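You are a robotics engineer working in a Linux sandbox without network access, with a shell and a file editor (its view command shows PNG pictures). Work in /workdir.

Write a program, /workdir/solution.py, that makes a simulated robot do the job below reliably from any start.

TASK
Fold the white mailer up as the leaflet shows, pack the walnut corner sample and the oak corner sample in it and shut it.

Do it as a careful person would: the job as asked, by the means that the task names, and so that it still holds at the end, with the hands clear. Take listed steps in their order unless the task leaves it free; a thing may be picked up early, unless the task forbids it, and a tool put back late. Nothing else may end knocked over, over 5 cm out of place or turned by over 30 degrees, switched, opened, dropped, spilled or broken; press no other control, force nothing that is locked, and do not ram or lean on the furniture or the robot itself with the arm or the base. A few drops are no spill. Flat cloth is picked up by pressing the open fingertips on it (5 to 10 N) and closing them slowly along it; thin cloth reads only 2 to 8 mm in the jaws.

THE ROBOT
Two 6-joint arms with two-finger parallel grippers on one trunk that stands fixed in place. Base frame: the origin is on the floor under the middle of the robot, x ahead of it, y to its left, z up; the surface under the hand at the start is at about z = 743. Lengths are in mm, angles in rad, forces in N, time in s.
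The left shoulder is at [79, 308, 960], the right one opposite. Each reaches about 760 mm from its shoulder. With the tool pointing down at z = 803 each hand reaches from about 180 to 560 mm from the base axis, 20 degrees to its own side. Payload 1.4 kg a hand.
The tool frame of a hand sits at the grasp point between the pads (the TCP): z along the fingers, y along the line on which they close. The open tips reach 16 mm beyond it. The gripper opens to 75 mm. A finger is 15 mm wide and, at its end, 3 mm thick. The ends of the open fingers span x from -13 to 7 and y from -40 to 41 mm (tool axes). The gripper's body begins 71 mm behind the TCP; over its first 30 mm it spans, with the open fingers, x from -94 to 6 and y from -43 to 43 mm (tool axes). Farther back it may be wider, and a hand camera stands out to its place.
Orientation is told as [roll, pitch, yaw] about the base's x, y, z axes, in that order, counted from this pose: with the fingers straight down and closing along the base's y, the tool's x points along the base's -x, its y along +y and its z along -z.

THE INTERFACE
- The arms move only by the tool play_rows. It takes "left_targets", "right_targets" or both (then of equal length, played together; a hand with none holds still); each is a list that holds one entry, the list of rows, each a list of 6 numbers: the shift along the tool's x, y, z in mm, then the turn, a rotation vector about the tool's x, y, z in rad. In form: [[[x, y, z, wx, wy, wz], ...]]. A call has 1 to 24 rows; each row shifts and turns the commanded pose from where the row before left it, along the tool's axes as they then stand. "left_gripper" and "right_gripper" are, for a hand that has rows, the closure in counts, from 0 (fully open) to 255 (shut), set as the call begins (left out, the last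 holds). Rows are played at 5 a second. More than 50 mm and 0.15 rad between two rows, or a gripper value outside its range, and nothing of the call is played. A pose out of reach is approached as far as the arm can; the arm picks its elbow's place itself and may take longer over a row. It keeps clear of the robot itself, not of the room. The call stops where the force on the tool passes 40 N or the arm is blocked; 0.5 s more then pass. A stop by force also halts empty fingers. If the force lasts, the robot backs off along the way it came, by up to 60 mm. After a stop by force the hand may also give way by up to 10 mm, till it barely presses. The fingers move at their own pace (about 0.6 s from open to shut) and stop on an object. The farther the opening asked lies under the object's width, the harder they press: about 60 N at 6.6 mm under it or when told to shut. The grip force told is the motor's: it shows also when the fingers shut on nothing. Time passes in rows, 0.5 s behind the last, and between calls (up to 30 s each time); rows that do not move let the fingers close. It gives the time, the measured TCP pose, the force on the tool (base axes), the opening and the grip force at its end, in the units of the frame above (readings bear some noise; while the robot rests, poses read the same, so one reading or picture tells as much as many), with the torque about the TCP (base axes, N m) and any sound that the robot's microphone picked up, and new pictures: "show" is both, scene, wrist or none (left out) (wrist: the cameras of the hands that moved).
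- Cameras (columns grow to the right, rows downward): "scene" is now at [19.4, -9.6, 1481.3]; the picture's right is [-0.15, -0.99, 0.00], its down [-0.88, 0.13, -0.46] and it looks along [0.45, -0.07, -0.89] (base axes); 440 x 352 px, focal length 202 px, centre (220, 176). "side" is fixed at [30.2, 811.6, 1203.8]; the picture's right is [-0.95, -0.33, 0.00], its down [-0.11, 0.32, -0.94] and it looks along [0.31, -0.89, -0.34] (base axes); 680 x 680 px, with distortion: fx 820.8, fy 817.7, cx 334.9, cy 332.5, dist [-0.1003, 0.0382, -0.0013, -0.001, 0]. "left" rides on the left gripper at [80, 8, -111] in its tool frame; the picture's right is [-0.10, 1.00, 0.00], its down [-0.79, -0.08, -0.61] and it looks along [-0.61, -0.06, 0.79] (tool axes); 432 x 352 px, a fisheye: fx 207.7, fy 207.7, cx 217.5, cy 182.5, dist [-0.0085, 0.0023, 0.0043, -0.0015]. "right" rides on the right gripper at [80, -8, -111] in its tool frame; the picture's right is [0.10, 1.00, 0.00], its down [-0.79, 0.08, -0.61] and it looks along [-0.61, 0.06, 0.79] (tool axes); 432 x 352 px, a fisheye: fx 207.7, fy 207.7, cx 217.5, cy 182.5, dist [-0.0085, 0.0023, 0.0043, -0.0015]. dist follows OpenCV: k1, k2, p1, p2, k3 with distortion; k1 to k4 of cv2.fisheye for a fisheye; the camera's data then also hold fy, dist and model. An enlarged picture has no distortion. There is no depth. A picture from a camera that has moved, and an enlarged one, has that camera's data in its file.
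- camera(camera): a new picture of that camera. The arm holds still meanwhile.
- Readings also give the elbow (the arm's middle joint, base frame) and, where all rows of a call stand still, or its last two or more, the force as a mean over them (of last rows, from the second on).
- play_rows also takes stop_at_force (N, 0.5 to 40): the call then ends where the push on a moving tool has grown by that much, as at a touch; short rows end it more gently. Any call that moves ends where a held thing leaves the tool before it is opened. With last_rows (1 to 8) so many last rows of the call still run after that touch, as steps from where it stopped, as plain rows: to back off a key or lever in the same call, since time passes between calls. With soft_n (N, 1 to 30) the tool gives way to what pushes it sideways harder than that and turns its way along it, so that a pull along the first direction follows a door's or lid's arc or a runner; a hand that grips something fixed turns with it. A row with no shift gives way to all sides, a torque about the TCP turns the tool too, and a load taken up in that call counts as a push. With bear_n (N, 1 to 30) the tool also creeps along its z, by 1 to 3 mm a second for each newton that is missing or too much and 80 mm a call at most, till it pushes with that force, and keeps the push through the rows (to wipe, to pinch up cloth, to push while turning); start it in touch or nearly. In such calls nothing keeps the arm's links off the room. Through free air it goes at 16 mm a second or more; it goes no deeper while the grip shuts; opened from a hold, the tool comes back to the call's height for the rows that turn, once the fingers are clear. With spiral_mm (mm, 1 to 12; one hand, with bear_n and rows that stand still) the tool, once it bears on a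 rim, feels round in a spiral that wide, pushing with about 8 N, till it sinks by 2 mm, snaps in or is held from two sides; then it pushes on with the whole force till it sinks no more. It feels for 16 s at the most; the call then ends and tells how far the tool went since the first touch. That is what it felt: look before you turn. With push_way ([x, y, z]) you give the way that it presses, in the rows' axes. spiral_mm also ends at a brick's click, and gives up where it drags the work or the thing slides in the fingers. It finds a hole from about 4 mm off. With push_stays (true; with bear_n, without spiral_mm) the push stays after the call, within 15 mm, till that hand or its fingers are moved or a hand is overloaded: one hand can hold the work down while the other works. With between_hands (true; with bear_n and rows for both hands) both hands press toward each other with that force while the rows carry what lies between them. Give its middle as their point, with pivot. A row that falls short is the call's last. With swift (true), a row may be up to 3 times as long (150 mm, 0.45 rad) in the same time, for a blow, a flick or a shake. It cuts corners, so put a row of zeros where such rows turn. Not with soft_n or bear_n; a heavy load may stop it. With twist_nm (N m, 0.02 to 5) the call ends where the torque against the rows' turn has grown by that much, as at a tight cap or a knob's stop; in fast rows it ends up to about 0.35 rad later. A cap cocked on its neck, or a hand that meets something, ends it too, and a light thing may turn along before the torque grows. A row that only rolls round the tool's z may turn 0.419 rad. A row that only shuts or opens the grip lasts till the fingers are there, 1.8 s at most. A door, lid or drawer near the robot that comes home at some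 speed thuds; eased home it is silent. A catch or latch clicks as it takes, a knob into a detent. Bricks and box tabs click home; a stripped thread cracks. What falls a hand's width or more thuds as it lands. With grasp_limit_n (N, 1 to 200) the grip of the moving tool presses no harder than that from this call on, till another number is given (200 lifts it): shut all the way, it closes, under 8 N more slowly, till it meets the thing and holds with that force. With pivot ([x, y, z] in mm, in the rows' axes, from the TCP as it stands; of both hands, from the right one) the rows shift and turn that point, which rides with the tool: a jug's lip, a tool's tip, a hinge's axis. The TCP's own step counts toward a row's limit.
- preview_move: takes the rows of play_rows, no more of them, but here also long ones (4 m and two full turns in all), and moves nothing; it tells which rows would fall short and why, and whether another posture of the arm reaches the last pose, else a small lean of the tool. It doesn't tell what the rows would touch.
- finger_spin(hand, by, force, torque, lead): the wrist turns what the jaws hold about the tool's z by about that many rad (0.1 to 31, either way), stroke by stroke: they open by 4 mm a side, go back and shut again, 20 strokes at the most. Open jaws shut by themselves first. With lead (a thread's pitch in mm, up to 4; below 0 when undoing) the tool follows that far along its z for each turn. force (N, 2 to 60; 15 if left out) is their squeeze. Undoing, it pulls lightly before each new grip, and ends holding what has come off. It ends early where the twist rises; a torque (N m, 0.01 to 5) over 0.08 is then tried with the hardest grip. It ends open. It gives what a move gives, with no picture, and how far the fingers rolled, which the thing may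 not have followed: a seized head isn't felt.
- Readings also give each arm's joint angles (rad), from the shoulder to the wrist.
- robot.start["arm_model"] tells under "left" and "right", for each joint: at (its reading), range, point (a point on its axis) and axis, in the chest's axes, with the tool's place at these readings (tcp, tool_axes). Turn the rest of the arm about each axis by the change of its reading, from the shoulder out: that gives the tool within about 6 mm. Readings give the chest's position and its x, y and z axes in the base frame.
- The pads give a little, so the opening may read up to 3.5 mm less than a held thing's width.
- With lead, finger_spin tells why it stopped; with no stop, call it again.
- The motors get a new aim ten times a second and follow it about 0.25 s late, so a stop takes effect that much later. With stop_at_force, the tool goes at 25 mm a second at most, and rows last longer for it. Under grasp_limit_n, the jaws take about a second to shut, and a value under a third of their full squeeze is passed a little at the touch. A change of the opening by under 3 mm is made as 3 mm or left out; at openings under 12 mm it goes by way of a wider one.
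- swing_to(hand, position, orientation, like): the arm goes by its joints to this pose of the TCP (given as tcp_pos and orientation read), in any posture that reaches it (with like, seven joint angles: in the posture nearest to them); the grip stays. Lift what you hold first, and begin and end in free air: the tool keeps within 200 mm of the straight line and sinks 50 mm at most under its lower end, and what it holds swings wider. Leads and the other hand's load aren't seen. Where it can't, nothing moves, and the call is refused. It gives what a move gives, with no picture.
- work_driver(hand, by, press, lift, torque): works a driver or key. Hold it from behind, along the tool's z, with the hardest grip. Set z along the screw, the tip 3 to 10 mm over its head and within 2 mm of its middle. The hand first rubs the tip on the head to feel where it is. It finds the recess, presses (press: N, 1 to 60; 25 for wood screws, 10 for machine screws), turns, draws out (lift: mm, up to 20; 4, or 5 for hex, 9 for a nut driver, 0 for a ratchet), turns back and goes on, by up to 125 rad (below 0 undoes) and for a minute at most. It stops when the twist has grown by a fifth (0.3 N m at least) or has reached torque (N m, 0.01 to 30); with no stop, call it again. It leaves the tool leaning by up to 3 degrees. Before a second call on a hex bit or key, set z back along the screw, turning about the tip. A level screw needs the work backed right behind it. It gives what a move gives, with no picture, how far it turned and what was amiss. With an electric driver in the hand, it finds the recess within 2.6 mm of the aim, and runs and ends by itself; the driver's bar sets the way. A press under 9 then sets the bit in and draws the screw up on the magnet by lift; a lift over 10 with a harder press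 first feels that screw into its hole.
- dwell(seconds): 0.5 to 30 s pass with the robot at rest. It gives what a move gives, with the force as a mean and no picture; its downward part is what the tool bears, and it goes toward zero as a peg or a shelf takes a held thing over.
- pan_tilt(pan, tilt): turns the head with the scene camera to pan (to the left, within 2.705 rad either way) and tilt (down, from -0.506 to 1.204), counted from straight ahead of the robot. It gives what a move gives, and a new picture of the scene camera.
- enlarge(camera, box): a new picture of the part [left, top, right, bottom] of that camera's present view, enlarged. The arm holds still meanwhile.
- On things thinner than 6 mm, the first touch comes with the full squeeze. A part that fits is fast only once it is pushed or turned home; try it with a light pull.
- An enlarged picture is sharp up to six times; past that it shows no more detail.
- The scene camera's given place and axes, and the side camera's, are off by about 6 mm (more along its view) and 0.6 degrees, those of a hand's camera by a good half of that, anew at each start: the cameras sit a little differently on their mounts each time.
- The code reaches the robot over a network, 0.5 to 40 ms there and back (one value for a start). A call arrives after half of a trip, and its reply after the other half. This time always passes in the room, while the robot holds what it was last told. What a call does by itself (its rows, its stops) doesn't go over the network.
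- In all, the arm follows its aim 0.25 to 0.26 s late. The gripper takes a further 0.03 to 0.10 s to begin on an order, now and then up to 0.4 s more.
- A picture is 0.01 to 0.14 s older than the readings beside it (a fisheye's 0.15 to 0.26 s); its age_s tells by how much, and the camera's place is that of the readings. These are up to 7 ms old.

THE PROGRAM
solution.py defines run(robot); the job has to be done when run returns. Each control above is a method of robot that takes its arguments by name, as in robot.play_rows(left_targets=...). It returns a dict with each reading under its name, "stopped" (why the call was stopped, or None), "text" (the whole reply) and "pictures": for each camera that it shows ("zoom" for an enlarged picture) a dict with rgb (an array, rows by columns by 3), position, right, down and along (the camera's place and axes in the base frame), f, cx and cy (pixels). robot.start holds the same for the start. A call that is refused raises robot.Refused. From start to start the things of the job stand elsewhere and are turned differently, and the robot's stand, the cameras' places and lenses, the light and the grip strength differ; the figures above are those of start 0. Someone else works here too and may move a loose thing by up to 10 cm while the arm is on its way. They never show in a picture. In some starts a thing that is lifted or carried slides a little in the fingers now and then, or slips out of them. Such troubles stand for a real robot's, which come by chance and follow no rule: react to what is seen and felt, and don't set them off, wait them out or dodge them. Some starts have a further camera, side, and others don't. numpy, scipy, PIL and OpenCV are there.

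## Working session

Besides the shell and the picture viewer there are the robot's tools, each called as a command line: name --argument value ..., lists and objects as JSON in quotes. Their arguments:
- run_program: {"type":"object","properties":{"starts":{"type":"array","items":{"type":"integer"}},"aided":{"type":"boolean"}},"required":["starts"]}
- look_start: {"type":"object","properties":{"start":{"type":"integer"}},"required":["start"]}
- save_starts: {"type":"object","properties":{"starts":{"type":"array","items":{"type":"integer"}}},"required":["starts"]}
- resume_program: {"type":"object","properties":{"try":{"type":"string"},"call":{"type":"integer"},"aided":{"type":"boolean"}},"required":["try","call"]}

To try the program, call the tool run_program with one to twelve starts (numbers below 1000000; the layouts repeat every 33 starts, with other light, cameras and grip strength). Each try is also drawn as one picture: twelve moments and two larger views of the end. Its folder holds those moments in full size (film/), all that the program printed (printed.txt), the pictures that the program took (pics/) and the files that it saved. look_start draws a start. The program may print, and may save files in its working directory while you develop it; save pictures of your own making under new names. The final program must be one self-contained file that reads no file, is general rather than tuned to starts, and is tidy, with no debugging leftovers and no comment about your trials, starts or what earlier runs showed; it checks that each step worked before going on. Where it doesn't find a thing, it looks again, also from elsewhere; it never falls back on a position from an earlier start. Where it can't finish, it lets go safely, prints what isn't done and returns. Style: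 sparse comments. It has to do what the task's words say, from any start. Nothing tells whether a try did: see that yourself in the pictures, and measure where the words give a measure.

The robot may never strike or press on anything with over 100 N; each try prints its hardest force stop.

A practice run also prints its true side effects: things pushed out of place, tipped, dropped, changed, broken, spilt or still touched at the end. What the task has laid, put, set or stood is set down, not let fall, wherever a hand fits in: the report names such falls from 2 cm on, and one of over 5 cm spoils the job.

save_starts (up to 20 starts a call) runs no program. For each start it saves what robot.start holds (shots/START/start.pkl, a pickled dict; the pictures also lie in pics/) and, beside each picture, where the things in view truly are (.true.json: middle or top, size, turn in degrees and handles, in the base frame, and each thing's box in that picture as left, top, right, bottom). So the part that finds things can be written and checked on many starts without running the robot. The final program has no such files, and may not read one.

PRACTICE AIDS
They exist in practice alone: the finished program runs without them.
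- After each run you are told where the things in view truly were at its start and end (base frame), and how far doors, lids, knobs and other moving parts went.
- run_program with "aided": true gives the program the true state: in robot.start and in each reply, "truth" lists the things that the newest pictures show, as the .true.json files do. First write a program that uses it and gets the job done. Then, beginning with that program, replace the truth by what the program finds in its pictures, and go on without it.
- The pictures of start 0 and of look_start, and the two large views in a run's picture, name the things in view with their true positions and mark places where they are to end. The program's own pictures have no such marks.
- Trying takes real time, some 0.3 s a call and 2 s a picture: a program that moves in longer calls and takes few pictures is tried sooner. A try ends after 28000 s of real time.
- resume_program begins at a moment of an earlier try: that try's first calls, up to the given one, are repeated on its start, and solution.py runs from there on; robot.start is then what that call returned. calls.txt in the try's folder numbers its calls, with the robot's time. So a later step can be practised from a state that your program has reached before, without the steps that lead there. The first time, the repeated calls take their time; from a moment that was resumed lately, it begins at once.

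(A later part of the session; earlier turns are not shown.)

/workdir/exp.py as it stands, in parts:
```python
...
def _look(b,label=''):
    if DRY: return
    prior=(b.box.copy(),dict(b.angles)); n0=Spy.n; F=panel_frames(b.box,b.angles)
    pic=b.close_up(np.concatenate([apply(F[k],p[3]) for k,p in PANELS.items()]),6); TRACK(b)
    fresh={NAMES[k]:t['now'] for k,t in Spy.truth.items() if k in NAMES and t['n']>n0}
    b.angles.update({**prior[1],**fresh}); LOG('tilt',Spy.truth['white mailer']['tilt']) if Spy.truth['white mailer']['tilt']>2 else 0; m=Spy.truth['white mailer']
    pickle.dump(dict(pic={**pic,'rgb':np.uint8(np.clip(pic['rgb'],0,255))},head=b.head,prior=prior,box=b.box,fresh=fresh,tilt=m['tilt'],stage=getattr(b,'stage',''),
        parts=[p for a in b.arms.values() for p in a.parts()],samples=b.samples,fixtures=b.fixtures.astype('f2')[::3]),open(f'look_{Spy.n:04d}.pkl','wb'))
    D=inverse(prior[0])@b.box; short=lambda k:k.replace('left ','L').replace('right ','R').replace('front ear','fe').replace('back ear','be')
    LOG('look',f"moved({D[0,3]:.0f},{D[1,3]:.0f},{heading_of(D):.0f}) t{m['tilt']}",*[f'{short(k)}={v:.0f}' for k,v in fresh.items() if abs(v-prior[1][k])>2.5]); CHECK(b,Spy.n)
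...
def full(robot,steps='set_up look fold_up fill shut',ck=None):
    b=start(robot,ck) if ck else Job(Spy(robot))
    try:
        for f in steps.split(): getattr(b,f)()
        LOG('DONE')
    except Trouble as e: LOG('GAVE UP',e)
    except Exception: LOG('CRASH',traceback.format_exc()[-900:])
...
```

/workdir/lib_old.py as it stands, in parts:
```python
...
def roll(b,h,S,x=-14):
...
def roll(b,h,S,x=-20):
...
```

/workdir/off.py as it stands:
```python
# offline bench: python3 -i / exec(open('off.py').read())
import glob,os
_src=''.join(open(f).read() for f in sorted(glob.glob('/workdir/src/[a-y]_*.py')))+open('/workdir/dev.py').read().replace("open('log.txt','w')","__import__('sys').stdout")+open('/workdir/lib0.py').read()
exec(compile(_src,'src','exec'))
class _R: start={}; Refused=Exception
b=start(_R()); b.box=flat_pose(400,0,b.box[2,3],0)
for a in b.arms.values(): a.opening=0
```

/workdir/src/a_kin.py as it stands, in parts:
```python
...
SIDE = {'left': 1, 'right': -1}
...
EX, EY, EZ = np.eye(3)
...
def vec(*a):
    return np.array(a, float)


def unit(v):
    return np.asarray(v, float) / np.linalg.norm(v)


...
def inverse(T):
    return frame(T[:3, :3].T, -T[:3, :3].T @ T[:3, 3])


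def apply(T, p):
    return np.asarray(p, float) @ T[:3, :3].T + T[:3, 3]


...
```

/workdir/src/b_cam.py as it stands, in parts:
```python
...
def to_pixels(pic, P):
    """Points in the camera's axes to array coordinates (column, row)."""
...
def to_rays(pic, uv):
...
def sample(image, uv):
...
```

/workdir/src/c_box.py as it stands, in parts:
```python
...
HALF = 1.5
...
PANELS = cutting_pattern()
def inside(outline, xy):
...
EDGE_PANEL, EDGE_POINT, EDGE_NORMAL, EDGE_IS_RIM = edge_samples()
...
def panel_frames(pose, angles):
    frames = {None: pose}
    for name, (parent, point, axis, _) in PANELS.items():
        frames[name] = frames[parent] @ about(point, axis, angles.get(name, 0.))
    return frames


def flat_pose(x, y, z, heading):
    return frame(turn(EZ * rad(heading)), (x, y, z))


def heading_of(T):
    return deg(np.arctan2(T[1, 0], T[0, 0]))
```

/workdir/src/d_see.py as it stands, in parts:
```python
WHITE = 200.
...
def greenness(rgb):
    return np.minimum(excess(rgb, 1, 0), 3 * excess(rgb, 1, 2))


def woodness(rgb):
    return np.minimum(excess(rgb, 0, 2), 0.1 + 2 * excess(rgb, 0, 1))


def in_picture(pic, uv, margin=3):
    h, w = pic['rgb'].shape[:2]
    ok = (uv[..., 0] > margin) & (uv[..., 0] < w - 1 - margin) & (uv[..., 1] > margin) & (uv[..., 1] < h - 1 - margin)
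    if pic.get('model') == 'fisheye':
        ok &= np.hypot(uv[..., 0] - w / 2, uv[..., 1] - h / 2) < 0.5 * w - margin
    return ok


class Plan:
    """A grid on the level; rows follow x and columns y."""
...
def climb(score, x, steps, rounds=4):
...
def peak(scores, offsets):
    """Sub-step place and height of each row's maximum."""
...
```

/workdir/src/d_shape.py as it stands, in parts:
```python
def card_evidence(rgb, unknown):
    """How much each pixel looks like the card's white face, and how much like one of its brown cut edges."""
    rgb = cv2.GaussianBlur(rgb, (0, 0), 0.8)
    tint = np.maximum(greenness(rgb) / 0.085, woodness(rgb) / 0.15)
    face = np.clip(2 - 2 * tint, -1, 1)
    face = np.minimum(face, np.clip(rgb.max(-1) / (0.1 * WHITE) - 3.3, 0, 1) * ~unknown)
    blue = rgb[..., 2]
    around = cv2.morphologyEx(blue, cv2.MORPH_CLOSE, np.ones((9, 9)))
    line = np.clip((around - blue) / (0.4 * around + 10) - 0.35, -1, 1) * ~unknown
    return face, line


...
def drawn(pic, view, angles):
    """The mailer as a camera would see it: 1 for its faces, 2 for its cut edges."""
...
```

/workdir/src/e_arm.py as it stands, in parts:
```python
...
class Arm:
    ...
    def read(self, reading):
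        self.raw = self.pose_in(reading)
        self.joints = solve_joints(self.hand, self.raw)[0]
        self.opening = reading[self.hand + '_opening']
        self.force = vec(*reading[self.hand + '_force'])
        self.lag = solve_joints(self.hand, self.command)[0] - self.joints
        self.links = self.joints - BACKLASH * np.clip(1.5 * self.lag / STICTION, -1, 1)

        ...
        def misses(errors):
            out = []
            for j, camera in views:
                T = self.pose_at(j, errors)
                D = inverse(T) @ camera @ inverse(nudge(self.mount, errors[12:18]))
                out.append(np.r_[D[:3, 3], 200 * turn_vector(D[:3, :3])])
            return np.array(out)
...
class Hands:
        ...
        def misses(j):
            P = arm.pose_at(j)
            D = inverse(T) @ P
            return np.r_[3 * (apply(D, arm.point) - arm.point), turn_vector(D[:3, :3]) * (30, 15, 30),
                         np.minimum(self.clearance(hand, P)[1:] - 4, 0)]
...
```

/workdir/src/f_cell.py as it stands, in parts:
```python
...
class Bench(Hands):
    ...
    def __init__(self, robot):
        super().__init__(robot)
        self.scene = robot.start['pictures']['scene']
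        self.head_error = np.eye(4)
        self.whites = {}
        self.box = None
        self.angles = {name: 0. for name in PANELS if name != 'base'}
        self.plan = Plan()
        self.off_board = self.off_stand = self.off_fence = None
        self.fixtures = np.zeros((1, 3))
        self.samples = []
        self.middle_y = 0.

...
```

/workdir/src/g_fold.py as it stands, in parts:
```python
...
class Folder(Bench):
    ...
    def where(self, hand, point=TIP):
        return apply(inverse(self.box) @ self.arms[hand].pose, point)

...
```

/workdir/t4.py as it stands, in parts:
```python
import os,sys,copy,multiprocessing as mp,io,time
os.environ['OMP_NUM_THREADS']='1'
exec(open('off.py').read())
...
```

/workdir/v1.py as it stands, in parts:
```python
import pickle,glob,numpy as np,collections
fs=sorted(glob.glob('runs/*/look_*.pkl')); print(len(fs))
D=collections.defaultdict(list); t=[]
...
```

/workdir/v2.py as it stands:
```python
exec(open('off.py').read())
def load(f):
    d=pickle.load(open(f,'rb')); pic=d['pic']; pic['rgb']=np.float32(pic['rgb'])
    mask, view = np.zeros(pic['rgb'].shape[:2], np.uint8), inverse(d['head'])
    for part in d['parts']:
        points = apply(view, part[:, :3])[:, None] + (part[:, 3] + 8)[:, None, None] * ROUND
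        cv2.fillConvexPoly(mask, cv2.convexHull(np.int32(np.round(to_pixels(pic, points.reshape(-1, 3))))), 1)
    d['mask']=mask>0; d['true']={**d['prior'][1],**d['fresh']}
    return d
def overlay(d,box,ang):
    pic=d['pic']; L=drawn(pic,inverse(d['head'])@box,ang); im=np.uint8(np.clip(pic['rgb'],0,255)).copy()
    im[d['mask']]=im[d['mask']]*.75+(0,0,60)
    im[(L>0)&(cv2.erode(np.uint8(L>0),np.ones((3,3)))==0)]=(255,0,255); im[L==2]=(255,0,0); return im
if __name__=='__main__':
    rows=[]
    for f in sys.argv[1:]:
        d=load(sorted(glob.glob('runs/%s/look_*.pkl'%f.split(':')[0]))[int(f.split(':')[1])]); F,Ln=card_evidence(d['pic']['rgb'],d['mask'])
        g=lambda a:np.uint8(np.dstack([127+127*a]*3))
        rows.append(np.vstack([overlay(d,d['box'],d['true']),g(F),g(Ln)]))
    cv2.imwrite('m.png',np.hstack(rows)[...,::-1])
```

View /workdir/m.png

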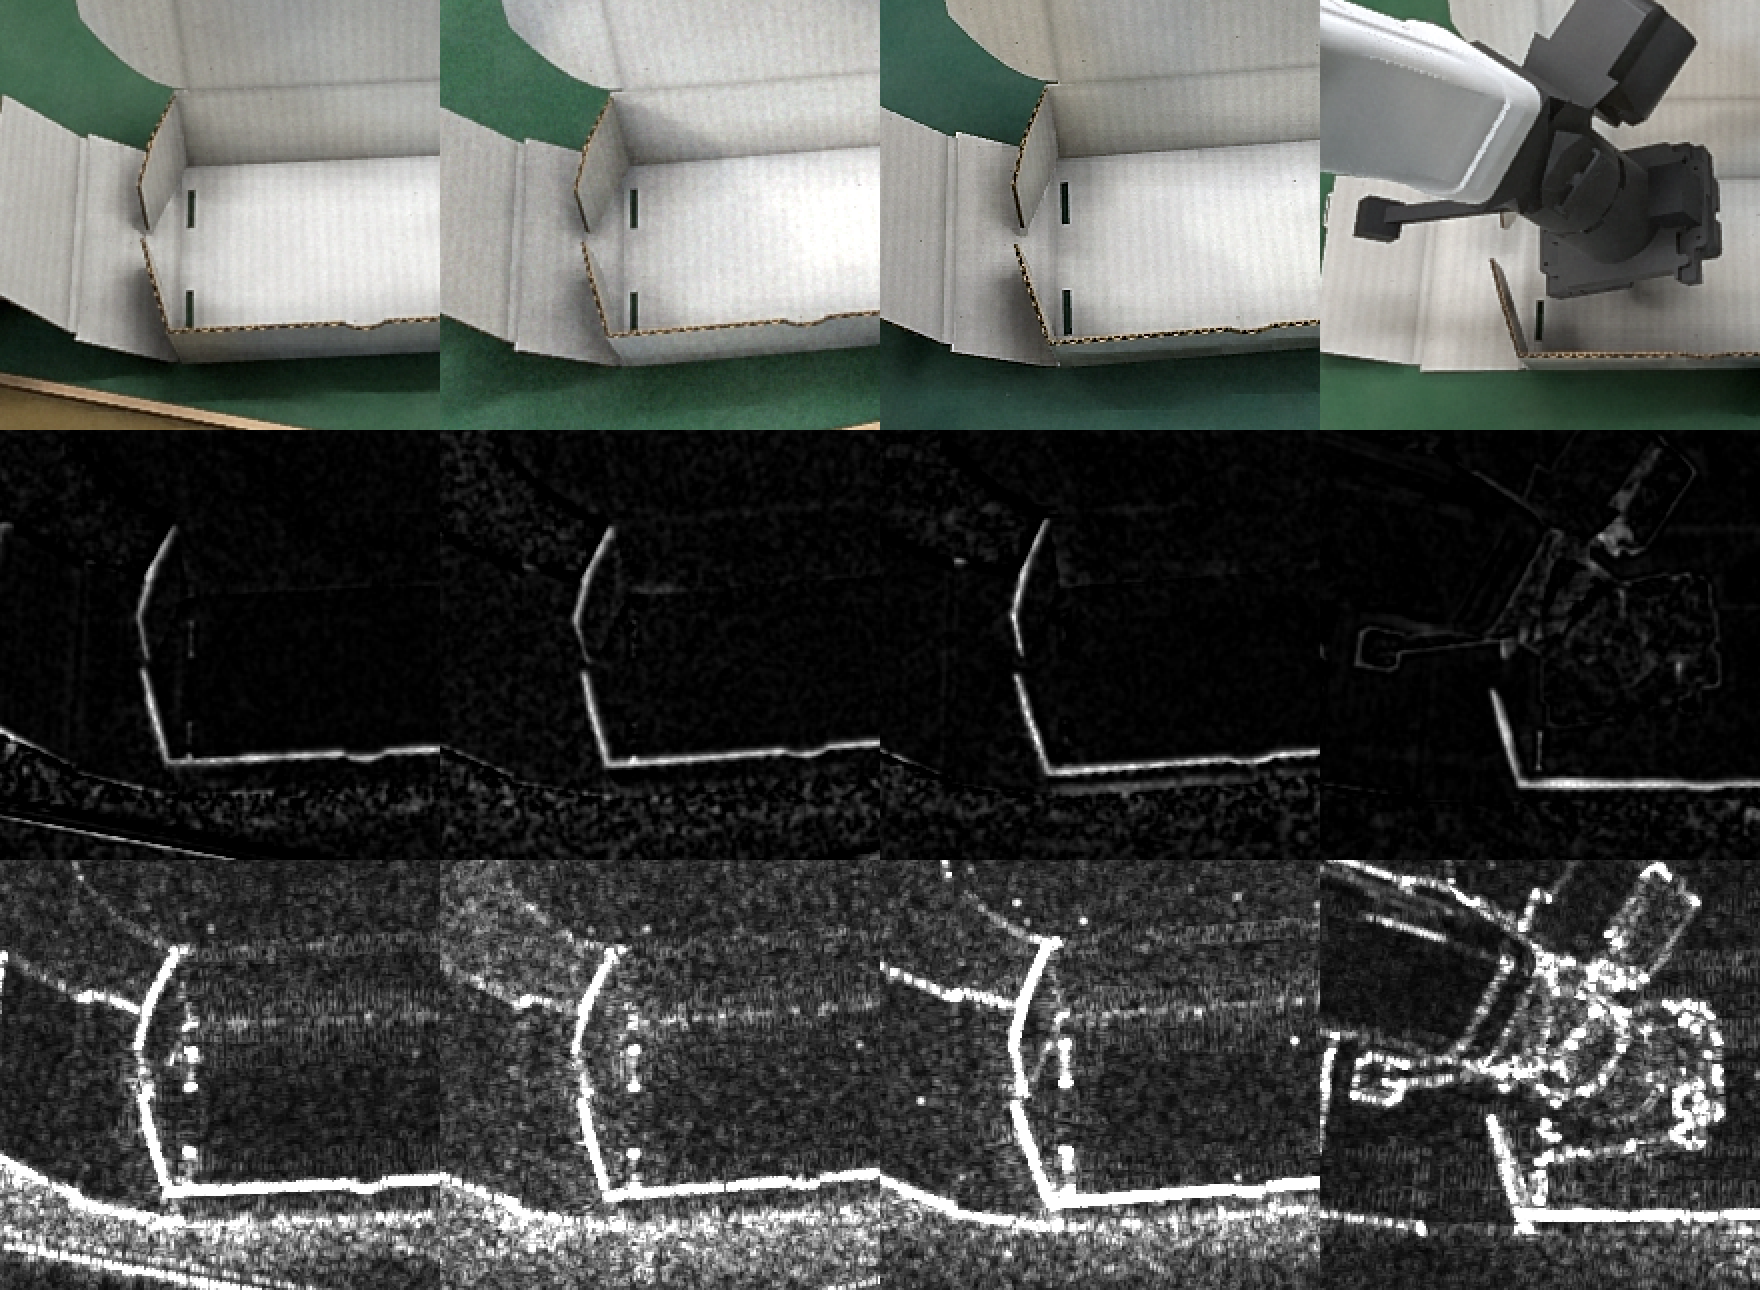

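```bash
cd /workdir && python3 - <<'E'
s=open('src/d_shape.py').read()
a=s.index("    blue = rgb"); b=s.index("    return face, line")
s=s[:a]+"""    brown = (rgb[..., 0] - rgb[..., 2]) / (rgb[..., 0] + rgb[..., 2] + 100)
    line = np.clip((brown - cv2.morphologyEx(brown, cv2.MORPH_OPEN, np.ones((9, 9)))) / 0.06 - 0.3, 0, 1)
    line = (line + 2 * cv2.GaussianBlur(line * ~unknown, (0, 0), 2.5) - 0.3) * ~unknown
"""+s[b:]
s+='''def fit_mailer(pic, camera, unknown, pose, angles, fixed):
    """The pose and the angles that explain a picture best, starting from the expected ones."""
    face, line = card_evidence(pic['rgb'], unknown)
    names = [name for name in angles if name not in fixed and 'top' not in name]
    view, units = inverse(camera) @ pose, np.eye(3 + len(names))

    def state(x):
        return flat_pose(x[0], x[1], 0, x[2]), {**angles, **{name: angles[name] + by for name, by in zip(names, x[3:])}}

    def score(x):
        step, bent = state(x)
        image = drawn(pic, view @ step, bent)
        doubt = 2 * np.linalg.norm(x[:3]) + 12 * np.log1p((x[3:] / 5) ** 2).sum()
        return face[image > 0].sum() + 3 * line[image > 1].sum() - doubt

    x = climb(score, np.zeros(len(units)), units[:3] * [[10], [10], [4]], 3)
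    for name, way in zip(names, units[3:]):
        x = max([x] + [x + (t - angles[name]) * way for t in range(-10 * (name in ('lid', 'tuck') or 'wing' in name), 126, 5)], key=score)
    steps = list(units * np.r_[2, 2, 1, [4] * len(names)][:, None])
    for parent, child, ratio in (('back', 'lid', 1.4), ('lid', 'tuck', 3), ('left outer', 'left inner', 2), ('right outer', 'right inner', 2)):
        if parent in names:
            steps.append(2 * (units[3 + names.index(parent)] - ratio * units[3 + names.index(child)]))
    step, bent = state(climb(score, x, np.array(steps), 3))
    return pose @ step, bent


'''
open('src/d_shape.py','w').write(s)
E
cat > v4.py <<'E'
import os; os.environ['OMP_NUM_THREADS']=os.environ['OPENBLAS_NUM_THREADS']='1'
__name__='x'; exec(open('v2.py').read()); __name__='__main__'
import time,multiprocessing as mp
cv2.setNumThreads(1)
def unknown_of(d):
    m=d['mask'].copy(); ck=glob.glob(os.path.dirname(d['file'])+'/ck_*.pkl'); B=pickle.load(open(ck[0],'rb'))[1]; plan=Plan(); pic=d['pic']
    uv=np.stack(np.indices(m.shape)[::-1],-1); rays=to_rays(pic,uv)@d['head'][:3,:3].T; P=d['head'][:3,3]+rays*((B['table']-d['head'][2,3])/rays[...,2:])
    return m|(plan.read(B['off_stand'],P)<10)|((plan.read(B['off_board'],P)>0)&(P[...,0]>d['box'][0,3]))
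def one(f):
    d=load(f); d['file']=f; t=time.time(); box,ang=d['prior']
    fixed=[f'{h} {k}' for h in SIDE if ang[h+' inner']>80 for k in('outer','inner','front ear','back ear')]
    if len(fixed)==8: fixed+=['front','back']
    T,A,*q=fit_mailer(d['pic'],d['head'],unknown_of(d),box,ang,fixed)
    D=inverse(d['box'])@T
    return dict(f=f,T=T,A=A,q=q,e=dict(x=D[0,3],y=D[1,3],h=heading_of(D),**{k:A[k]-v+(A[k[:-5]+'top']-d['true'][k[:-5]+'top'] if 'inner' in k else 0) for k,v in d['fresh'].items() if 'top' not in k}),t=time.time()-t,tilt=d['tilt'],stage=d['stage'],true=d['true'],fresh=d['fresh'])
fs=[f for f in sorted(glob.glob('runs/*/look_*.pkl')) if re.search(sys.argv[1],f)]
res=mp.Pool(2).map(one,fs); pickle.dump(res,open('vres.pkl','wb'))
print(len(res),'t',np.mean([r['t'] for r in res]))
for k in sorted({k for r in res for k in r['e']}):
    v=[r['e'][k] for r in res if k in r['e'] and r['tilt']<2]; print(f'{k:16}',len(v),np.percentile(v,(0,5,50,95,100)))
short=lambda k:k.replace('left ','L').replace('right ','R').replace('front ear','fe').replace('back ear','be')
for i,r in enumerate(res):
    bad={k:v for k,v in r['e'].items() if abs(v)>dict(x=2.5,y=2.5,h=1.2).get(k,7)}
    bad.update({'?'+k:r['A'][k]-r['true'][k] for k in r['A'] if k not in r['fresh'] and abs(r['A'][k]-r['true'][k])>12})
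    if bad and len(sys.argv)>2: print(i,r['f'][5:-4].replace('_start',':').replace('/look',''),'t',r['tilt'],*[f"{short(k)}({r['true'].get(k.strip('?'),0):.0f}){v:+.0f}" for k,v in bad.items()])
E
python3 v4.py '108_start[267]|109_start4' v
```

```text
131 t 0.6085311092493189
back             74 [-2.7 -1.4  0.5  8.3 10.9]
front            85 [-30.3  -9.1   0.    0.9   2.6]
h                130 [-5.1 -0.7 -0.   0.5  2.5]
left back ear    101 [-12.1  -2.    0.    1.3   7.6]
left front ear   110 [-71.8  -1.    0.    4.5   7.5]
left inner       111 [-5.  -3.   0.   2.  31.7]
left outer       111 [-24.9  -5.6   0.    1.5   2.5]
left wing        72 [-27.5  -6.1  -0.3   2.5   4.5]
lid              64 [-10.   -5.4  -0.2   6.4  72.6]
right back ear   81 [-18.4 -10.1   0.   12.5  42.2]
right front ear  104 [-26.   -8.7   0.    3.7   5. ]
right inner      89 [-5.9 -4.  -0.3  1.1  2.9]
right outer      100 [-18.1  -6.3   0.    1.5  26.7]
right wing       67 [-3.8 -1.3  0.   2.   6. ]
tuck             23 [-10.5  -7.1  -0.3   2.7   7. ]
x                130 [-9.2 -1.   0.4 10.1 14.5]
y                130 [-4.  -0.9  0.   0.9  3.9]
13 108:2_0329 t 0 x(0)+4
14 108:2_0346 t 0 x(0)+10 Router(0)-9 front(73)-9 back(70)+8 Louter(0)-16
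19 108:2_0414 t 0 x(0)+13 Router(0)-18 front(81)-11 Rbe(96)-10 back(77)+9 Louter(37)-18 Linner(18)+25
20 108:2_0424 t 1 x(0)+10 h(0)-1 Rfe(118)-17 front(89)-8 Rbe(113)-17 Lfe(90)+8 Lbe(89)+8 lid(-0)-8
21 108:2_0468 t 0 Rbe(73)+40
23 108:2_0512 t 0 x(0)+14 y(0)+4 h(0)-5 front(91)-9 ?Lwing(-2)+48 ?Rwing(-1)-13
24 108:2_0517 t 0 Rbe(90)+12
25 108:2_0574 t 0 x(0)+3
27 108:2_0620 t 0 lid(-1)+7
31 108:2_0715 t 0 x(0)-6
32 108:2_0768 t 9 x(0)-836 y(0)+145 h(0)+131 Lwing(75)+18 lid(4)+86 tuck(116)-26
41 108:6_0280 t 1 Lwing(18)-8
46 108:6_0331 t 0 x(0)+14 y(0)-4 h(0)+2 Lfe(72)-72 Router(1)+27 back(70)+9 front(74)-16 ?Rwing(0)+25
51 108:6_0403 t 0 x(0)+3 Linner(19)+8 Lfe(75)-66 Rfe(91)-9 Rbe(85)-10
52 108:6_0413 t 1 x(0)+5 Lfe(90)+7 Rbe(104)-18
53 108:6_0465 t 0 Rbe(72)+33
55 108:6_0509 t 0 x(0)+5
56 108:6_0514 t 0 x(0)+3
57 108:6_0559 t 0 x(0)+3 lid(-1)+8 tuck(0)-7
58 108:6_0569 t 0 x(0)-5
59 108:6_0605 t 0 x(0)-9
66 108:6_0798 t 0 tuck(85)-10 ?lid(90)-44
75 108:7_0333 t 1 Lwing(18)-28
80 108:7_0385 t 0 x(0)+8 back(68)+7 Linner(15)+11 Louter(0)-16 ?Rinner(17)-15
85 108:7_0452 t 0 x(0)+12 Rfe(98)-25 Router(0)-16 front(80)-10 back(76)+11 Linner(17)+32 Louter(35)-25 ?lid(1)-12
86 108:7_0462 t 1 x(0)+12 h(0)-2 Rfe(116)-17 front(88)-9 Rbe(116)-17 Lbe(89)-9
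87 108:7_0507 t 0 x(0)+3 Rbe(73)+42 lid(-1)-10
89 108:7_0550 t 0 x(0)+14 h(0)-3 front(90)-30 ?Lwing(-1)+28 ?Rfe(78)-75
91 108:7_0608 t 0 x(0)+3
92 108:7_0618 t 0 x(0)-3
95 108:7_0692 t 0 x(0)+3
96 108:7_0721 t 0 x(0)+4
97 108:7_0747 t 0 x(0)+4
98 108:7_0800 t 0 x(0)+3 Lwing(89)-27 lid(45)+73
112 109:4_0354 t 0 x(0)+10 Router(1)-14 back(71)+9 front(74)-8 Louter(-0)-12
116 109:4_0404 t 0 ?tuck(0)-13
117 109:4_0421 t 0 Rfe(102)-26
118 109:4_0431 t 1 x(0)+5 Rbe(110)-15 Rfe(121)-16 Lbe(89)-12
119 109:4_0477 t 0 x(0)+3 Rbe(72)+38
122 109:4_0525 t 0 x(0)+4
124 109:4_0608 t 0 x(0)+4
130 109:4_0788 t 0 ?lid(90)+18 ?Rwing(91)-20
```

```bash
cd /workdir && cat > v3.py <<'E'
__name__='x'; exec(open('v2.py').read())
res=pickle.load(open('vres.pkl','rb')); rows=[]
for i in sys.argv[1:]:
    r=res[int(i)]; d=load(r['f']); rgb=cv2.GaussianBlur(d['pic']['rgb'],(0,0),.8)
    g=lambda a:cv2.applyColorMap(np.uint8(np.clip(255*a,0,255)),cv2.COLORMAP_TURBO)[...,::-1]
    rows.append(np.vstack([np.uint8(np.clip(1.5*overlay(d,r['T'],r['A']),0,255)),np.uint8(np.clip(255*(d['pic']['rgb']/200)**.6,0,255)),g(greenness(rgb)/.3)]))
    V=inverse(d['head'])@d['box']; uv=to_pixels(d['pic'],apply(V,(-68,-30,0))).astype(int)
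    print([tuple(int(c) for c in rgb[uv[1]+k,uv[0]-2:uv[0]+3].mean(0)) for k in (-12,-8,-5,-2,0,2,5,10)])
cv2.imwrite('m.png',np.hstack(rows)[...,::-1])
E
python3 v3.py 19 89 59 112
```

```text
[(71, 75, 71), (64, 68, 66), (55, 59, 57), (48, 52, 51), (39, 44, 43), (11, 18, 14), (8, 18, 12), (13, 23, 15)]
[(68, 73, 71), (56, 60, 58), (40, 43, 39), (34, 37, 32), (22, 27, 22), (11, 19, 12), (13, 21, 17), (14, 26, 20)]
[(97, 98, 97), (89, 90, 88), (82, 84, 81), (76, 78, 77), (44, 49, 46), (18, 26, 20), (19, 30, 22), (24, 39, 29)]
[(110, 105, 98), (104, 99, 92), (77, 66, 50), (65, 64, 56), (53, 56, 50), (24, 33, 23), (21, 34, 24), (23, 38, 27)]
```

View /workdir/m.png

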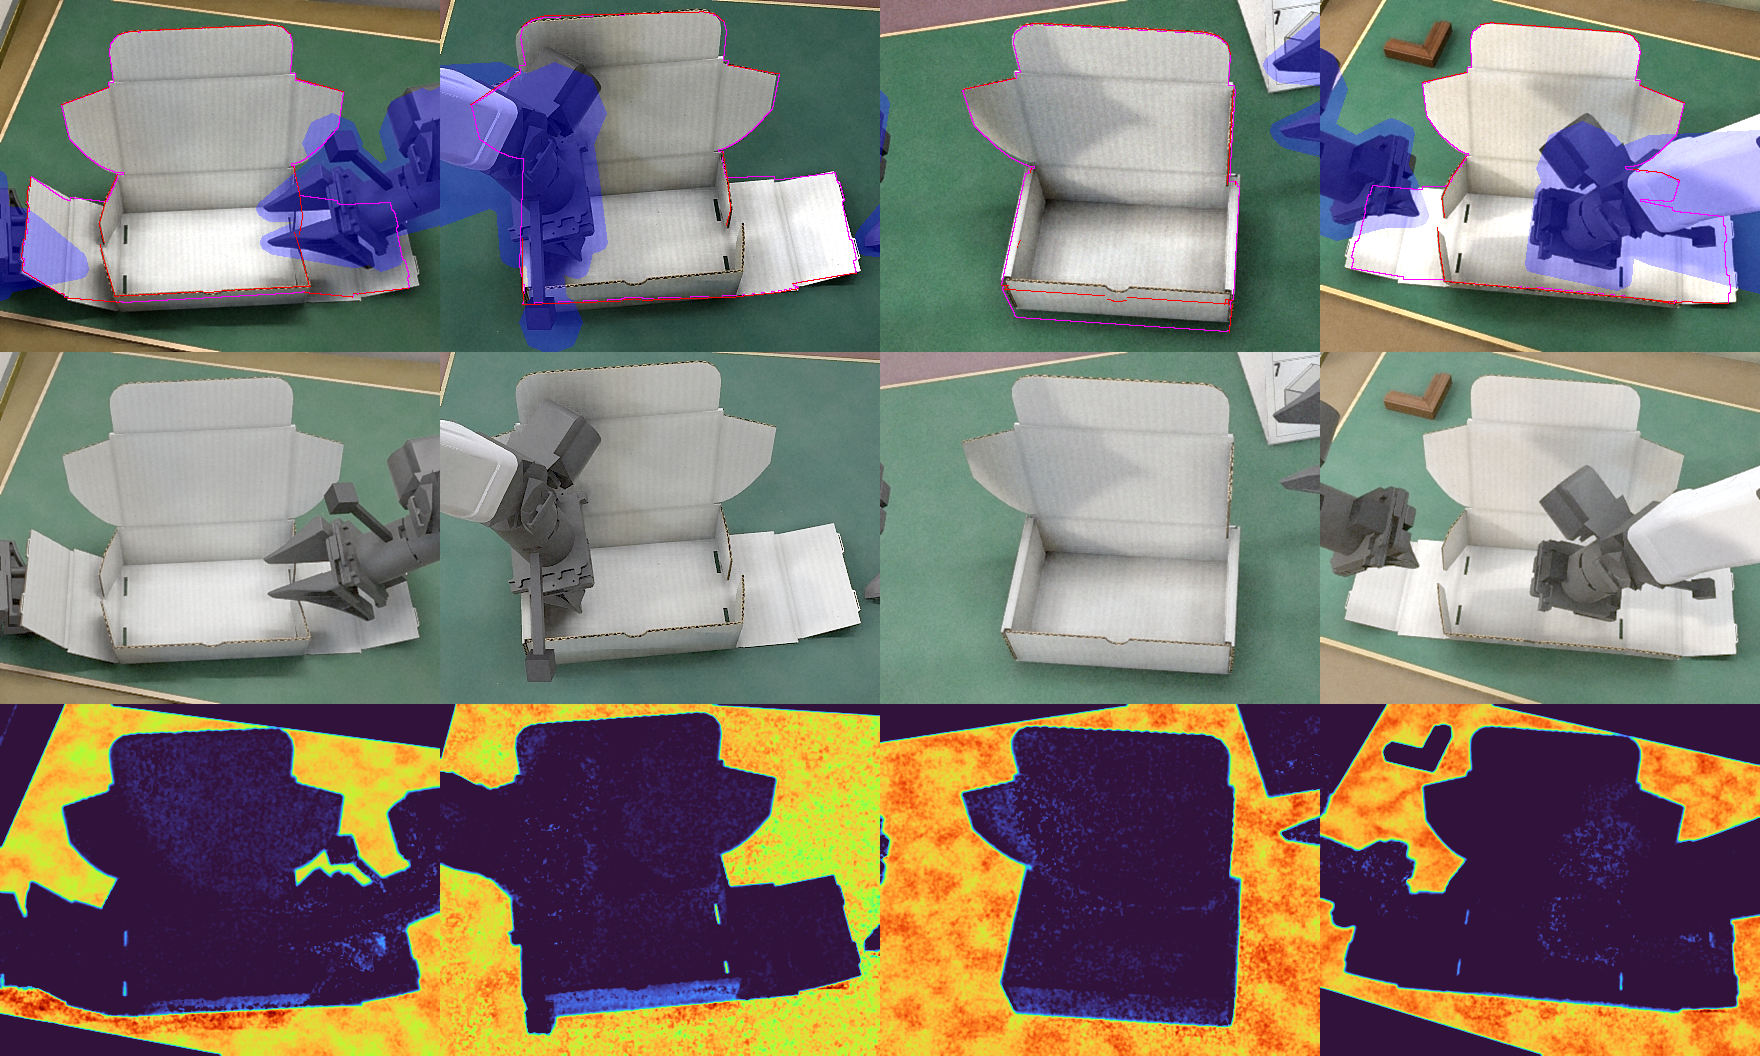

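```bash
cd /workdir && cat > src/d_shape.py <<'E'
def card_evidence(rgb, unknown):
    """How much each pixel looks like the card's white face, and how much like one of its brown cut edges."""
    rgb = cv2.GaussianBlur(rgb, (0, 0), 0.8)
    brown = (rgb[..., 0] - rgb[..., 2]) / (rgb[..., 0] + rgb[..., 2] + 100)
    line = np.clip(cv2.morphologyEx(brown, cv2.MORPH_TOPHAT, np.ones((9, 9))) / 0.06 - 0.3, 0, 1.5)
    tint = np.maximum(greenness(rgb) / 0.085, cv2.morphologyEx(woodness(rgb), cv2.MORPH_OPEN, np.ones((5, 5))) / 0.15)
    face = np.minimum(np.clip(3 - 3 * tint, -1, 1), np.clip(rgb.max(-1) / (0.1 * WHITE) - 3, 0.3, 1) * ~unknown)
    return face, (line - 0.2) * ~unknown


def cut_edges(outline):
    ends = np.stack([outline, np.roll(outline, -1, 0)], 1)
    normals = np.array([np.cross(EZ, unit(b - a)) for a, b in ends])
    cut = ~np.any([inside(panel[3], ends.mean(1) + 0.5 * normals) for panel in PANELS.values()], 0)
    return ends[cut], normals[cut]


CUT_EDGES = {name: cut_edges(panel[3]) for name, panel in PANELS.items()}
EDGE_INDEX = np.array([list(PANELS).index(name) for name in EDGE_PANEL])


def drawn(pic, frames):
    """The mailer as a camera would see it: 1 for its faces, 2 for its cut edges."""
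    image = np.zeros(pic['rgb'].shape[:2], np.uint8)
    for name in sorted(PANELS, key=lambda name: (name != 'base', -np.linalg.norm(apply(frames[name], PANELS[name][3].mean(0))))):
        T, outline, (ends, normals) = frames[name], PANELS[name][3], CUT_EDGES[name]
        eye = -T[:3, 3] @ T[:3, :3]
        facing = normals @ unit(eye - outline[0]) > 0.55
        uv = np.int32(16 * to_pixels(pic, apply(T, np.r_[outline + np.sign(eye[2]) * HALF * EZ, ends[facing].reshape(-1, 3)])))
        cv2.fillPoly(image, [uv[:len(outline)]], 1, shift=4)
        cv2.polylines(image, uv[len(outline):].reshape(-1, 2, 2), False, 2, shift=4)
    return image


class Fit:
    """Fits the partly folded mailer to a picture; x holds the changes of its place, heading and loose creases."""

    def __init__(self, pic, camera, unknown, pose, angles, fixed):
        self.pic, self.view, self.pose, self.angles = pic, inverse(camera), pose, angles
        self.face, self.line = card_evidence(pic['rgb'], unknown)
        self.wide_line = self.line + 2 * cv2.GaussianBlur(self.line, (0, 0), 2)
        self.names = [name for name in angles if name not in fixed and 'top' not in name]
        self.stiffness = vec(0.2, 0.2, 0.4, *(2 if angles[name] == 0 else 0.3 for name in self.names))

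    def state(self, x):
        bent = {name: self.angles[name] + by for name, by in zip(self.names, x[3:])}
        return self.pose @ flat_pose(x[0], x[1], 0, x[2]), {**self.angles, **bent}

    def frames(self, x):
        pose, angles = self.state(x)
        return panel_frames(self.view @ pose, angles)

    def score(self, x):
        image = drawn(self.pic, self.frames(x))
        return self.face[image > 0].sum() + 2 * self.wide_line[image > 1].sum() - 12 * np.log1p((x * self.stiffness) ** 2).sum()

    def edges(self, x, offset=0.):
        frames = self.frames(x)
        T = np.array([frames[name] for name in PANELS])[EDGE_INDEX]
        return to_pixels(self.pic, np.einsum('nij,nj->ni', T[:, :3, :3], EDGE_POINT + offset) + T[:, :3, 3])

    def matches(self, x, reach):
        """For each edge point its normal in the picture, how far along that the edge is seen, and whether it is."""
        image, uv = drawn(self.pic, self.frames(x)), self.edges(x)
        n = (self.edges(x, np.cross(EZ, EDGE_NORMAL)) - uv)[:, ::-1] * (-1, 1)
        n /= np.linalg.norm(n, axis=1, keepdims=True) + 1e-9
        ahead, behind = (sample(np.float32(image), uv + d * n) > 0.1 for d in (4, -4))
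        n[ahead] *= -1
        offsets, n1 = np.arange(-reach, reach + 0.1, 0.5), n[:, None]
        q, near = uv[:, None] + offsets[:, None] * n1, 1 - 0.3 * np.abs(offsets) / reach
        at_step, step = peak((sample(self.face, q - n1) - sample(self.face, q + n1)) * (sample(self.face, q + 3 * n1) < -0.5) * near, offsets)
        at_line, line = peak(sample(self.line, q) * near, offsets)
        is_line = (sample(cv2.dilate(np.float32(image > 1), np.ones((3, 3))), uv) > 0.9) & (line > 0.25)
        thickness = np.abs(np.sum((self.edges(x, HALF * EZ) - uv) * n, 1)) + BIAS
        return n, np.where(is_line, at_line, at_step - thickness), (is_line | (ahead != behind) & (step > 0.7)) & in_picture(self.pic, uv)

    def refine(self, x, reaches=(14, 10, 6, 4, 3)):
        for reach in reaches:
            (n, misses, seen), uv = self.matches(x, reach), self.edges(x)
            slopes = np.array([np.sum((self.edges(x + way) - uv) * n, 1) for way in np.eye(len(x))]).T
            A, wanted, step = np.r_[slopes[seen], np.diag(self.stiffness)], np.r_[misses[seen], -x * self.stiffness], 0 * x
            for scale in np.linspace(reach, reach / 4, 6):
                weights = 1 / np.hypot(1, (A @ step - wanted) / np.r_[np.full(seen.sum(), scale), np.full(len(x), 6)])
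                step = np.linalg.lstsq(A * weights[:, None], wanted * weights, rcond=None)[0]
            x = x + np.clip(step, -12, 12)
        return x

    def solve(self):
        ways = np.eye(len(self.stiffness))
        x = max((self.refine(x) for x in (0 * ways[0], climb(self.score, 0 * ways[0], ways[:3] * [[16], [16], [6]], 3))), key=self.score)
        for name, way in 2 * list(zip(self.names, ways[3:])):
            others = (x + (t - self.angles[name] - x @ way) * way for t in (self.angles[name], *range(0, 126, 6)))
            other = max((other for other in others if abs((other - x) @ way) > 7), key=self.score)
            x = max(x, self.refine(other, (10, 5, 3)), key=self.score)
        return self.state(self.refine(x, (4, 3)))


BIAS=0.7
def fit_mailer(*a): return Fit(*a).solve()


E
python3 v4.py '108_start[267]|109_start4' v
```

```text
131 t 1.1883231465143103
back             74 [-2.8 -1.4 -0.1  0.9  2.6]
front            85 [-2.2 -0.4  0.1  1.3  1.9]
h                130 [-0.5 -0.3 -0.   0.2  1. ]
left back ear    101 [-10.9  -0.4   0.    1.3   2.8]
left front ear   110 [-15.4  -0.7   0.    0.3   0.9]
left inner       111 [-3.  -0.9  0.   1.8  2.7]
left outer       111 [-1.1 -0.2  0.   0.5  2.5]
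left wing        72 [-6.2 -4.7 -0.2  2.4  3.3]
lid              64 [-1.8 -1.1 -0.1  6.3 78.9]
right back ear   81 [-22.8 -16.7   0.    1.3  42.2]
right front ear  104 [-26.6 -12.9  -0.1   0.5   1.1]
right inner      89 [-4.1 -2.2 -0.1  1.3  2.3]
right outer      100 [-1.5 -0.7  0.   0.7  1.3]
right wing       67 [-1.1 -0.3 -0.   0.7  2.7]
tuck             23 [-3.1 -2.4 -1.7  4.7  5.1]
x                130 [-1.1 -0.2  0.5  1.6  3.1]
y                130 [-1.1 -0.4 -0.   0.3  1.1]
19 108:2_0414 t 0 Rfe(99)-23 Rbe(96)-22
20 108:2_0424 t 1 Rfe(118)-13 Rbe(113)-17 Lfe(90)-13 Lbe(89)-9
21 108:2_0468 t 0 Rbe(73)+40
32 108:2_0768 t 9 x(0)-716 y(0)+95 h(0)+107 Lwing(75)+18 lid(4)+86 tuck(116)-26
51 108:6_0403 t 0 Rfe(91)-10 Rbe(85)-10
52 108:6_0413 t 1 Lfe(90)-7 Rfe(115)-23 Rbe(104)-19
53 108:6_0465 t 0 Rbe(72)+33
66 108:6_0798 t 0 ?lid(90)-42
85 108:7_0452 t 0 Rfe(98)-25
86 108:7_0462 t 1 Rfe(116)-13 Rbe(116)-17 Lfe(89)-15
87 108:7_0507 t 0 Rbe(73)+42
95 108:7_0692 t 0 x(0)+3
96 108:7_0721 t 0 x(0)+3
97 108:7_0747 t 0 x(0)+3
98 108:7_0800 t 0 x(0)+3 lid(45)+79
117 109:4_0421 t 0 Rbe(95)-23 Rfe(102)-27
118 109:4_0431 t 1 Rbe(110)-15 Rfe(121)-19 Lfe(90)-14 Lbe(89)-11
119 109:4_0477 t 0 Rbe(72)+38
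```

```bash
cd /workdir && cat > v3.py <<'E'
__name__='x'; exec(open('v2.py').read())
res=pickle.load(open('vres.pkl','rb')); rows=[]
for i in sys.argv[1:]:
    r=res[int(i)]; d=load(r['f']); pic=d['pic']; k=2
    im=cv2.resize(np.uint8(np.clip(255*(pic['rgb']/200)**.7,0,255)),None,fx=k,fy=k,interpolation=cv2.INTER_CUBIC)
    for T,A,c in ((d['box'],d['true'],(0,90,255)),(r['T'],r['A'],(255,0,0))):
        F=panel_frames(inverse(d['head'])@T,A)
        for n,p in PANELS.items(): cv2.polylines(im,[np.int32(16*((to_pixels(pic,apply(F[n],p[3]))+.5)*k-.5))],True,c,1,cv2.LINE_AA,4)
    rows.append(im)
cv2.imwrite('m.png',np.hstack(rows)[...,::-1])
E
python3 v3.py 95 98; python3 - <<'E'
import pickle
res=pickle.load(open('/workdir/vres.pkl','rb'))
for i,r in enumerate(res):
    if r['true']['right inner']>80: print(i,*[f"{k}{r['e'][k]:+.1f}" for k in 'xyh'],'|',*[f"{k[:7]} {r['A'][k]:.0f}/{r['fresh'].get(k,'-')}" for k in('front','back','lid','tuck','left wing','right wing')])
E
```

```text
25 x+1.4 y+0.1 h-0.2 | front 87/89.0 back 84/- lid 6/-0.4 tuck -2/0.4 left wi 1/-1.5 right w -1/-1.1
26 x+0.4 y-0.1 h+0.1 | front 89/89.2 back 84/- lid 7/- tuck -1/- left wi 1/-1.5 right w 1/-
27 x+1.0 y-0.1 h+0.0 | front 89/- back 84/- lid 5/-1.4 tuck -1/0.6 left wi 1/-1.5 right w 93/93.0
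28 x+1.3 y-0.0 h-0.0 | front 89/- back 84/- lid 5/-1.4 tuck -2/0.5 left wi 92/92.7 right w 93/93.0
29 x+0.3 y+0.0 h-0.1 | front 89/89.4 back 84/- lid 5/- tuck -2/- left wi 92/92.7 right w 93/-
30 x+0.0 y-0.2 h-0.1 | front 89/89.4 back 84/- lid 5/- tuck -2/- left wi 92/92.7 right w 92/-
31 x+0.5 y+0.0 h+0.2 | front 89/89.4 back 84/- lid 6/- tuck -2/- left wi 92/92.6 right w 93/-
32 x-715.6 y+95.4 h+107.2 | front 89/89.5 back 84/89.9 lid 90/4.3 tuck 90/115.9 left wi 93/74.9 right w 93/92.8
57 x+1.2 y-0.1 h-0.2 | front 87/89.2 back 85/- lid 5/-0.6 tuck -1/0.2 left wi 4/1.1 right w -1/-1.0
58 x+0.6 y+0.1 h+0.1 | front 89/- back 85/- lid 5/- tuck -1/- left wi 3/1.1 right w 2/-1.0
59 x+1.0 y+0.1 h+0.1 | front 89/- back 85/- lid 4/-1.4 tuck -2/-0.1 left wi 3/1.1 right w 90/89.8
60 x+0.4 y+0.1 h-0.0 | front 89/- back 85/- lid 4/- tuck -3/- left wi 4/1.1 right w 82/81.2
61 x+1.1 y+0.1 h+0.1 | front 89/- back 85/- lid 4/-1.4 tuck -3/-0.1 left wi 89/90.4 right w 90/89.8
62 x+0.3 y+0.1 h+0.1 | front 89/- back 85/- lid 4/- tuck -2/- left wi 89/90.4 right w 90/89.8
63 x+0.3 y-0.2 h-0.1 | front 89/- back 85/- lid 5/- tuck -3/- left wi 89/90.3 right w 90/89.8
64 x+0.3 y-0.2 h-0.0 | front 89/- back 85/- lid 5/- tuck -3/- left wi 89/90.3 right w 90/89.8
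65 x+0.6 y-0.1 h+0.2 | front 89/- back 85/- lid 5/- tuck -3/- left wi 89/90.3 right w 90/89.8
66 x+0.3 y-0.1 h-0.0 | front 89/- back 85/- lid 48/- tuck 90/85.0 left wi 84/88.4 right w 91/89.6
91 x+1.9 y-0.1 h-0.2 | front 87/89.1 back 84/- lid 6/-0.4 tuck -2/0.3 left wi 1/-1.3 right w 1/1.2
92 x+2.0 y+0.1 h+0.6 | front 89/89.1 back 84/- lid 6/0.1 tuck -1/0.9 left wi 1/-1.3 right w 4/-
93 x+1.2 y+0.1 h+0.0 | front 89/- back 84/- lid 4/-1.5 tuck -2/0.6 left wi 1/-1.3 right w 90/90.3
94 x+1.5 y+0.3 h-0.0 | front 89/- back 84/- lid 5/-1.3 tuck -2/0.4 left wi 89/88.7 right w 89/90.3
95 x+2.8 y+0.0 h+0.8 | front 89/- back 84/- lid 5/-1.3 tuck -2/0.4 left wi 89/88.7 right w 89/-
96 x+3.1 y-0.1 h+1.0 | front 89/- back 84/- lid 5/-1.3 tuck -2/0.4 left wi 88/88.7 right w 89/-
97 x+3.1 y-0.1 h+0.9 | front 89/- back 84/- lid 5/-1.3 tuck -2/0.4 left wi 89/88.7 right w 89/-
98 x+2.7 y-0.1 h+0.6 | front 89/89.5 back 84/- lid 124/45.4 tuck 88/83.0 left wi 89/88.7 right w 90/-
123 x+0.9 y-0.1 h-0.1 | front 89/89.8 back 89/89.4 lid -0/-0.3 tuck -0/- left wi -2/-1.5 right w 0/0.0
124 x+0.6 y-0.2 h-0.2 | front 90/- back 89/- lid -2/-1.4 tuck -0/0.1 left wi -2/-1.5 right w 91/90.8
125 x+0.3 y-0.2 h+0.1 | front 90/- back 89/- lid -3/-1.3 tuck 0/0.0 left wi 91/91.0 right w 90/90.7
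126 x+0.4 y-0.1 h+0.1 | front 90/- back 89/- lid -2/- tuck 0/- left wi 91/91.0 right w 90/90.7
127 x+0.4 y-0.1 h+0.1 | front 90/- back 89/- lid -2/- tuck 0/- left wi 91/91.0 right w 91/90.7
128 x+0.4 y-0.0 h+0.2 | front 90/- back 89/- lid -2/- tuck -0/- left wi 91/91.0 right w 90/90.7
129 x+0.6 y-0.0 h-0.1 | front 90/- back 89/- lid -2/- tuck 0/- left wi 89/88.5 right w 90/90.7
130 x+0.0 y-0.1 h+0.0 | front 90/89.3 back 89/- lid 90/- tuck 90/88.3 left wi 88/89.1 right w 91/-
```

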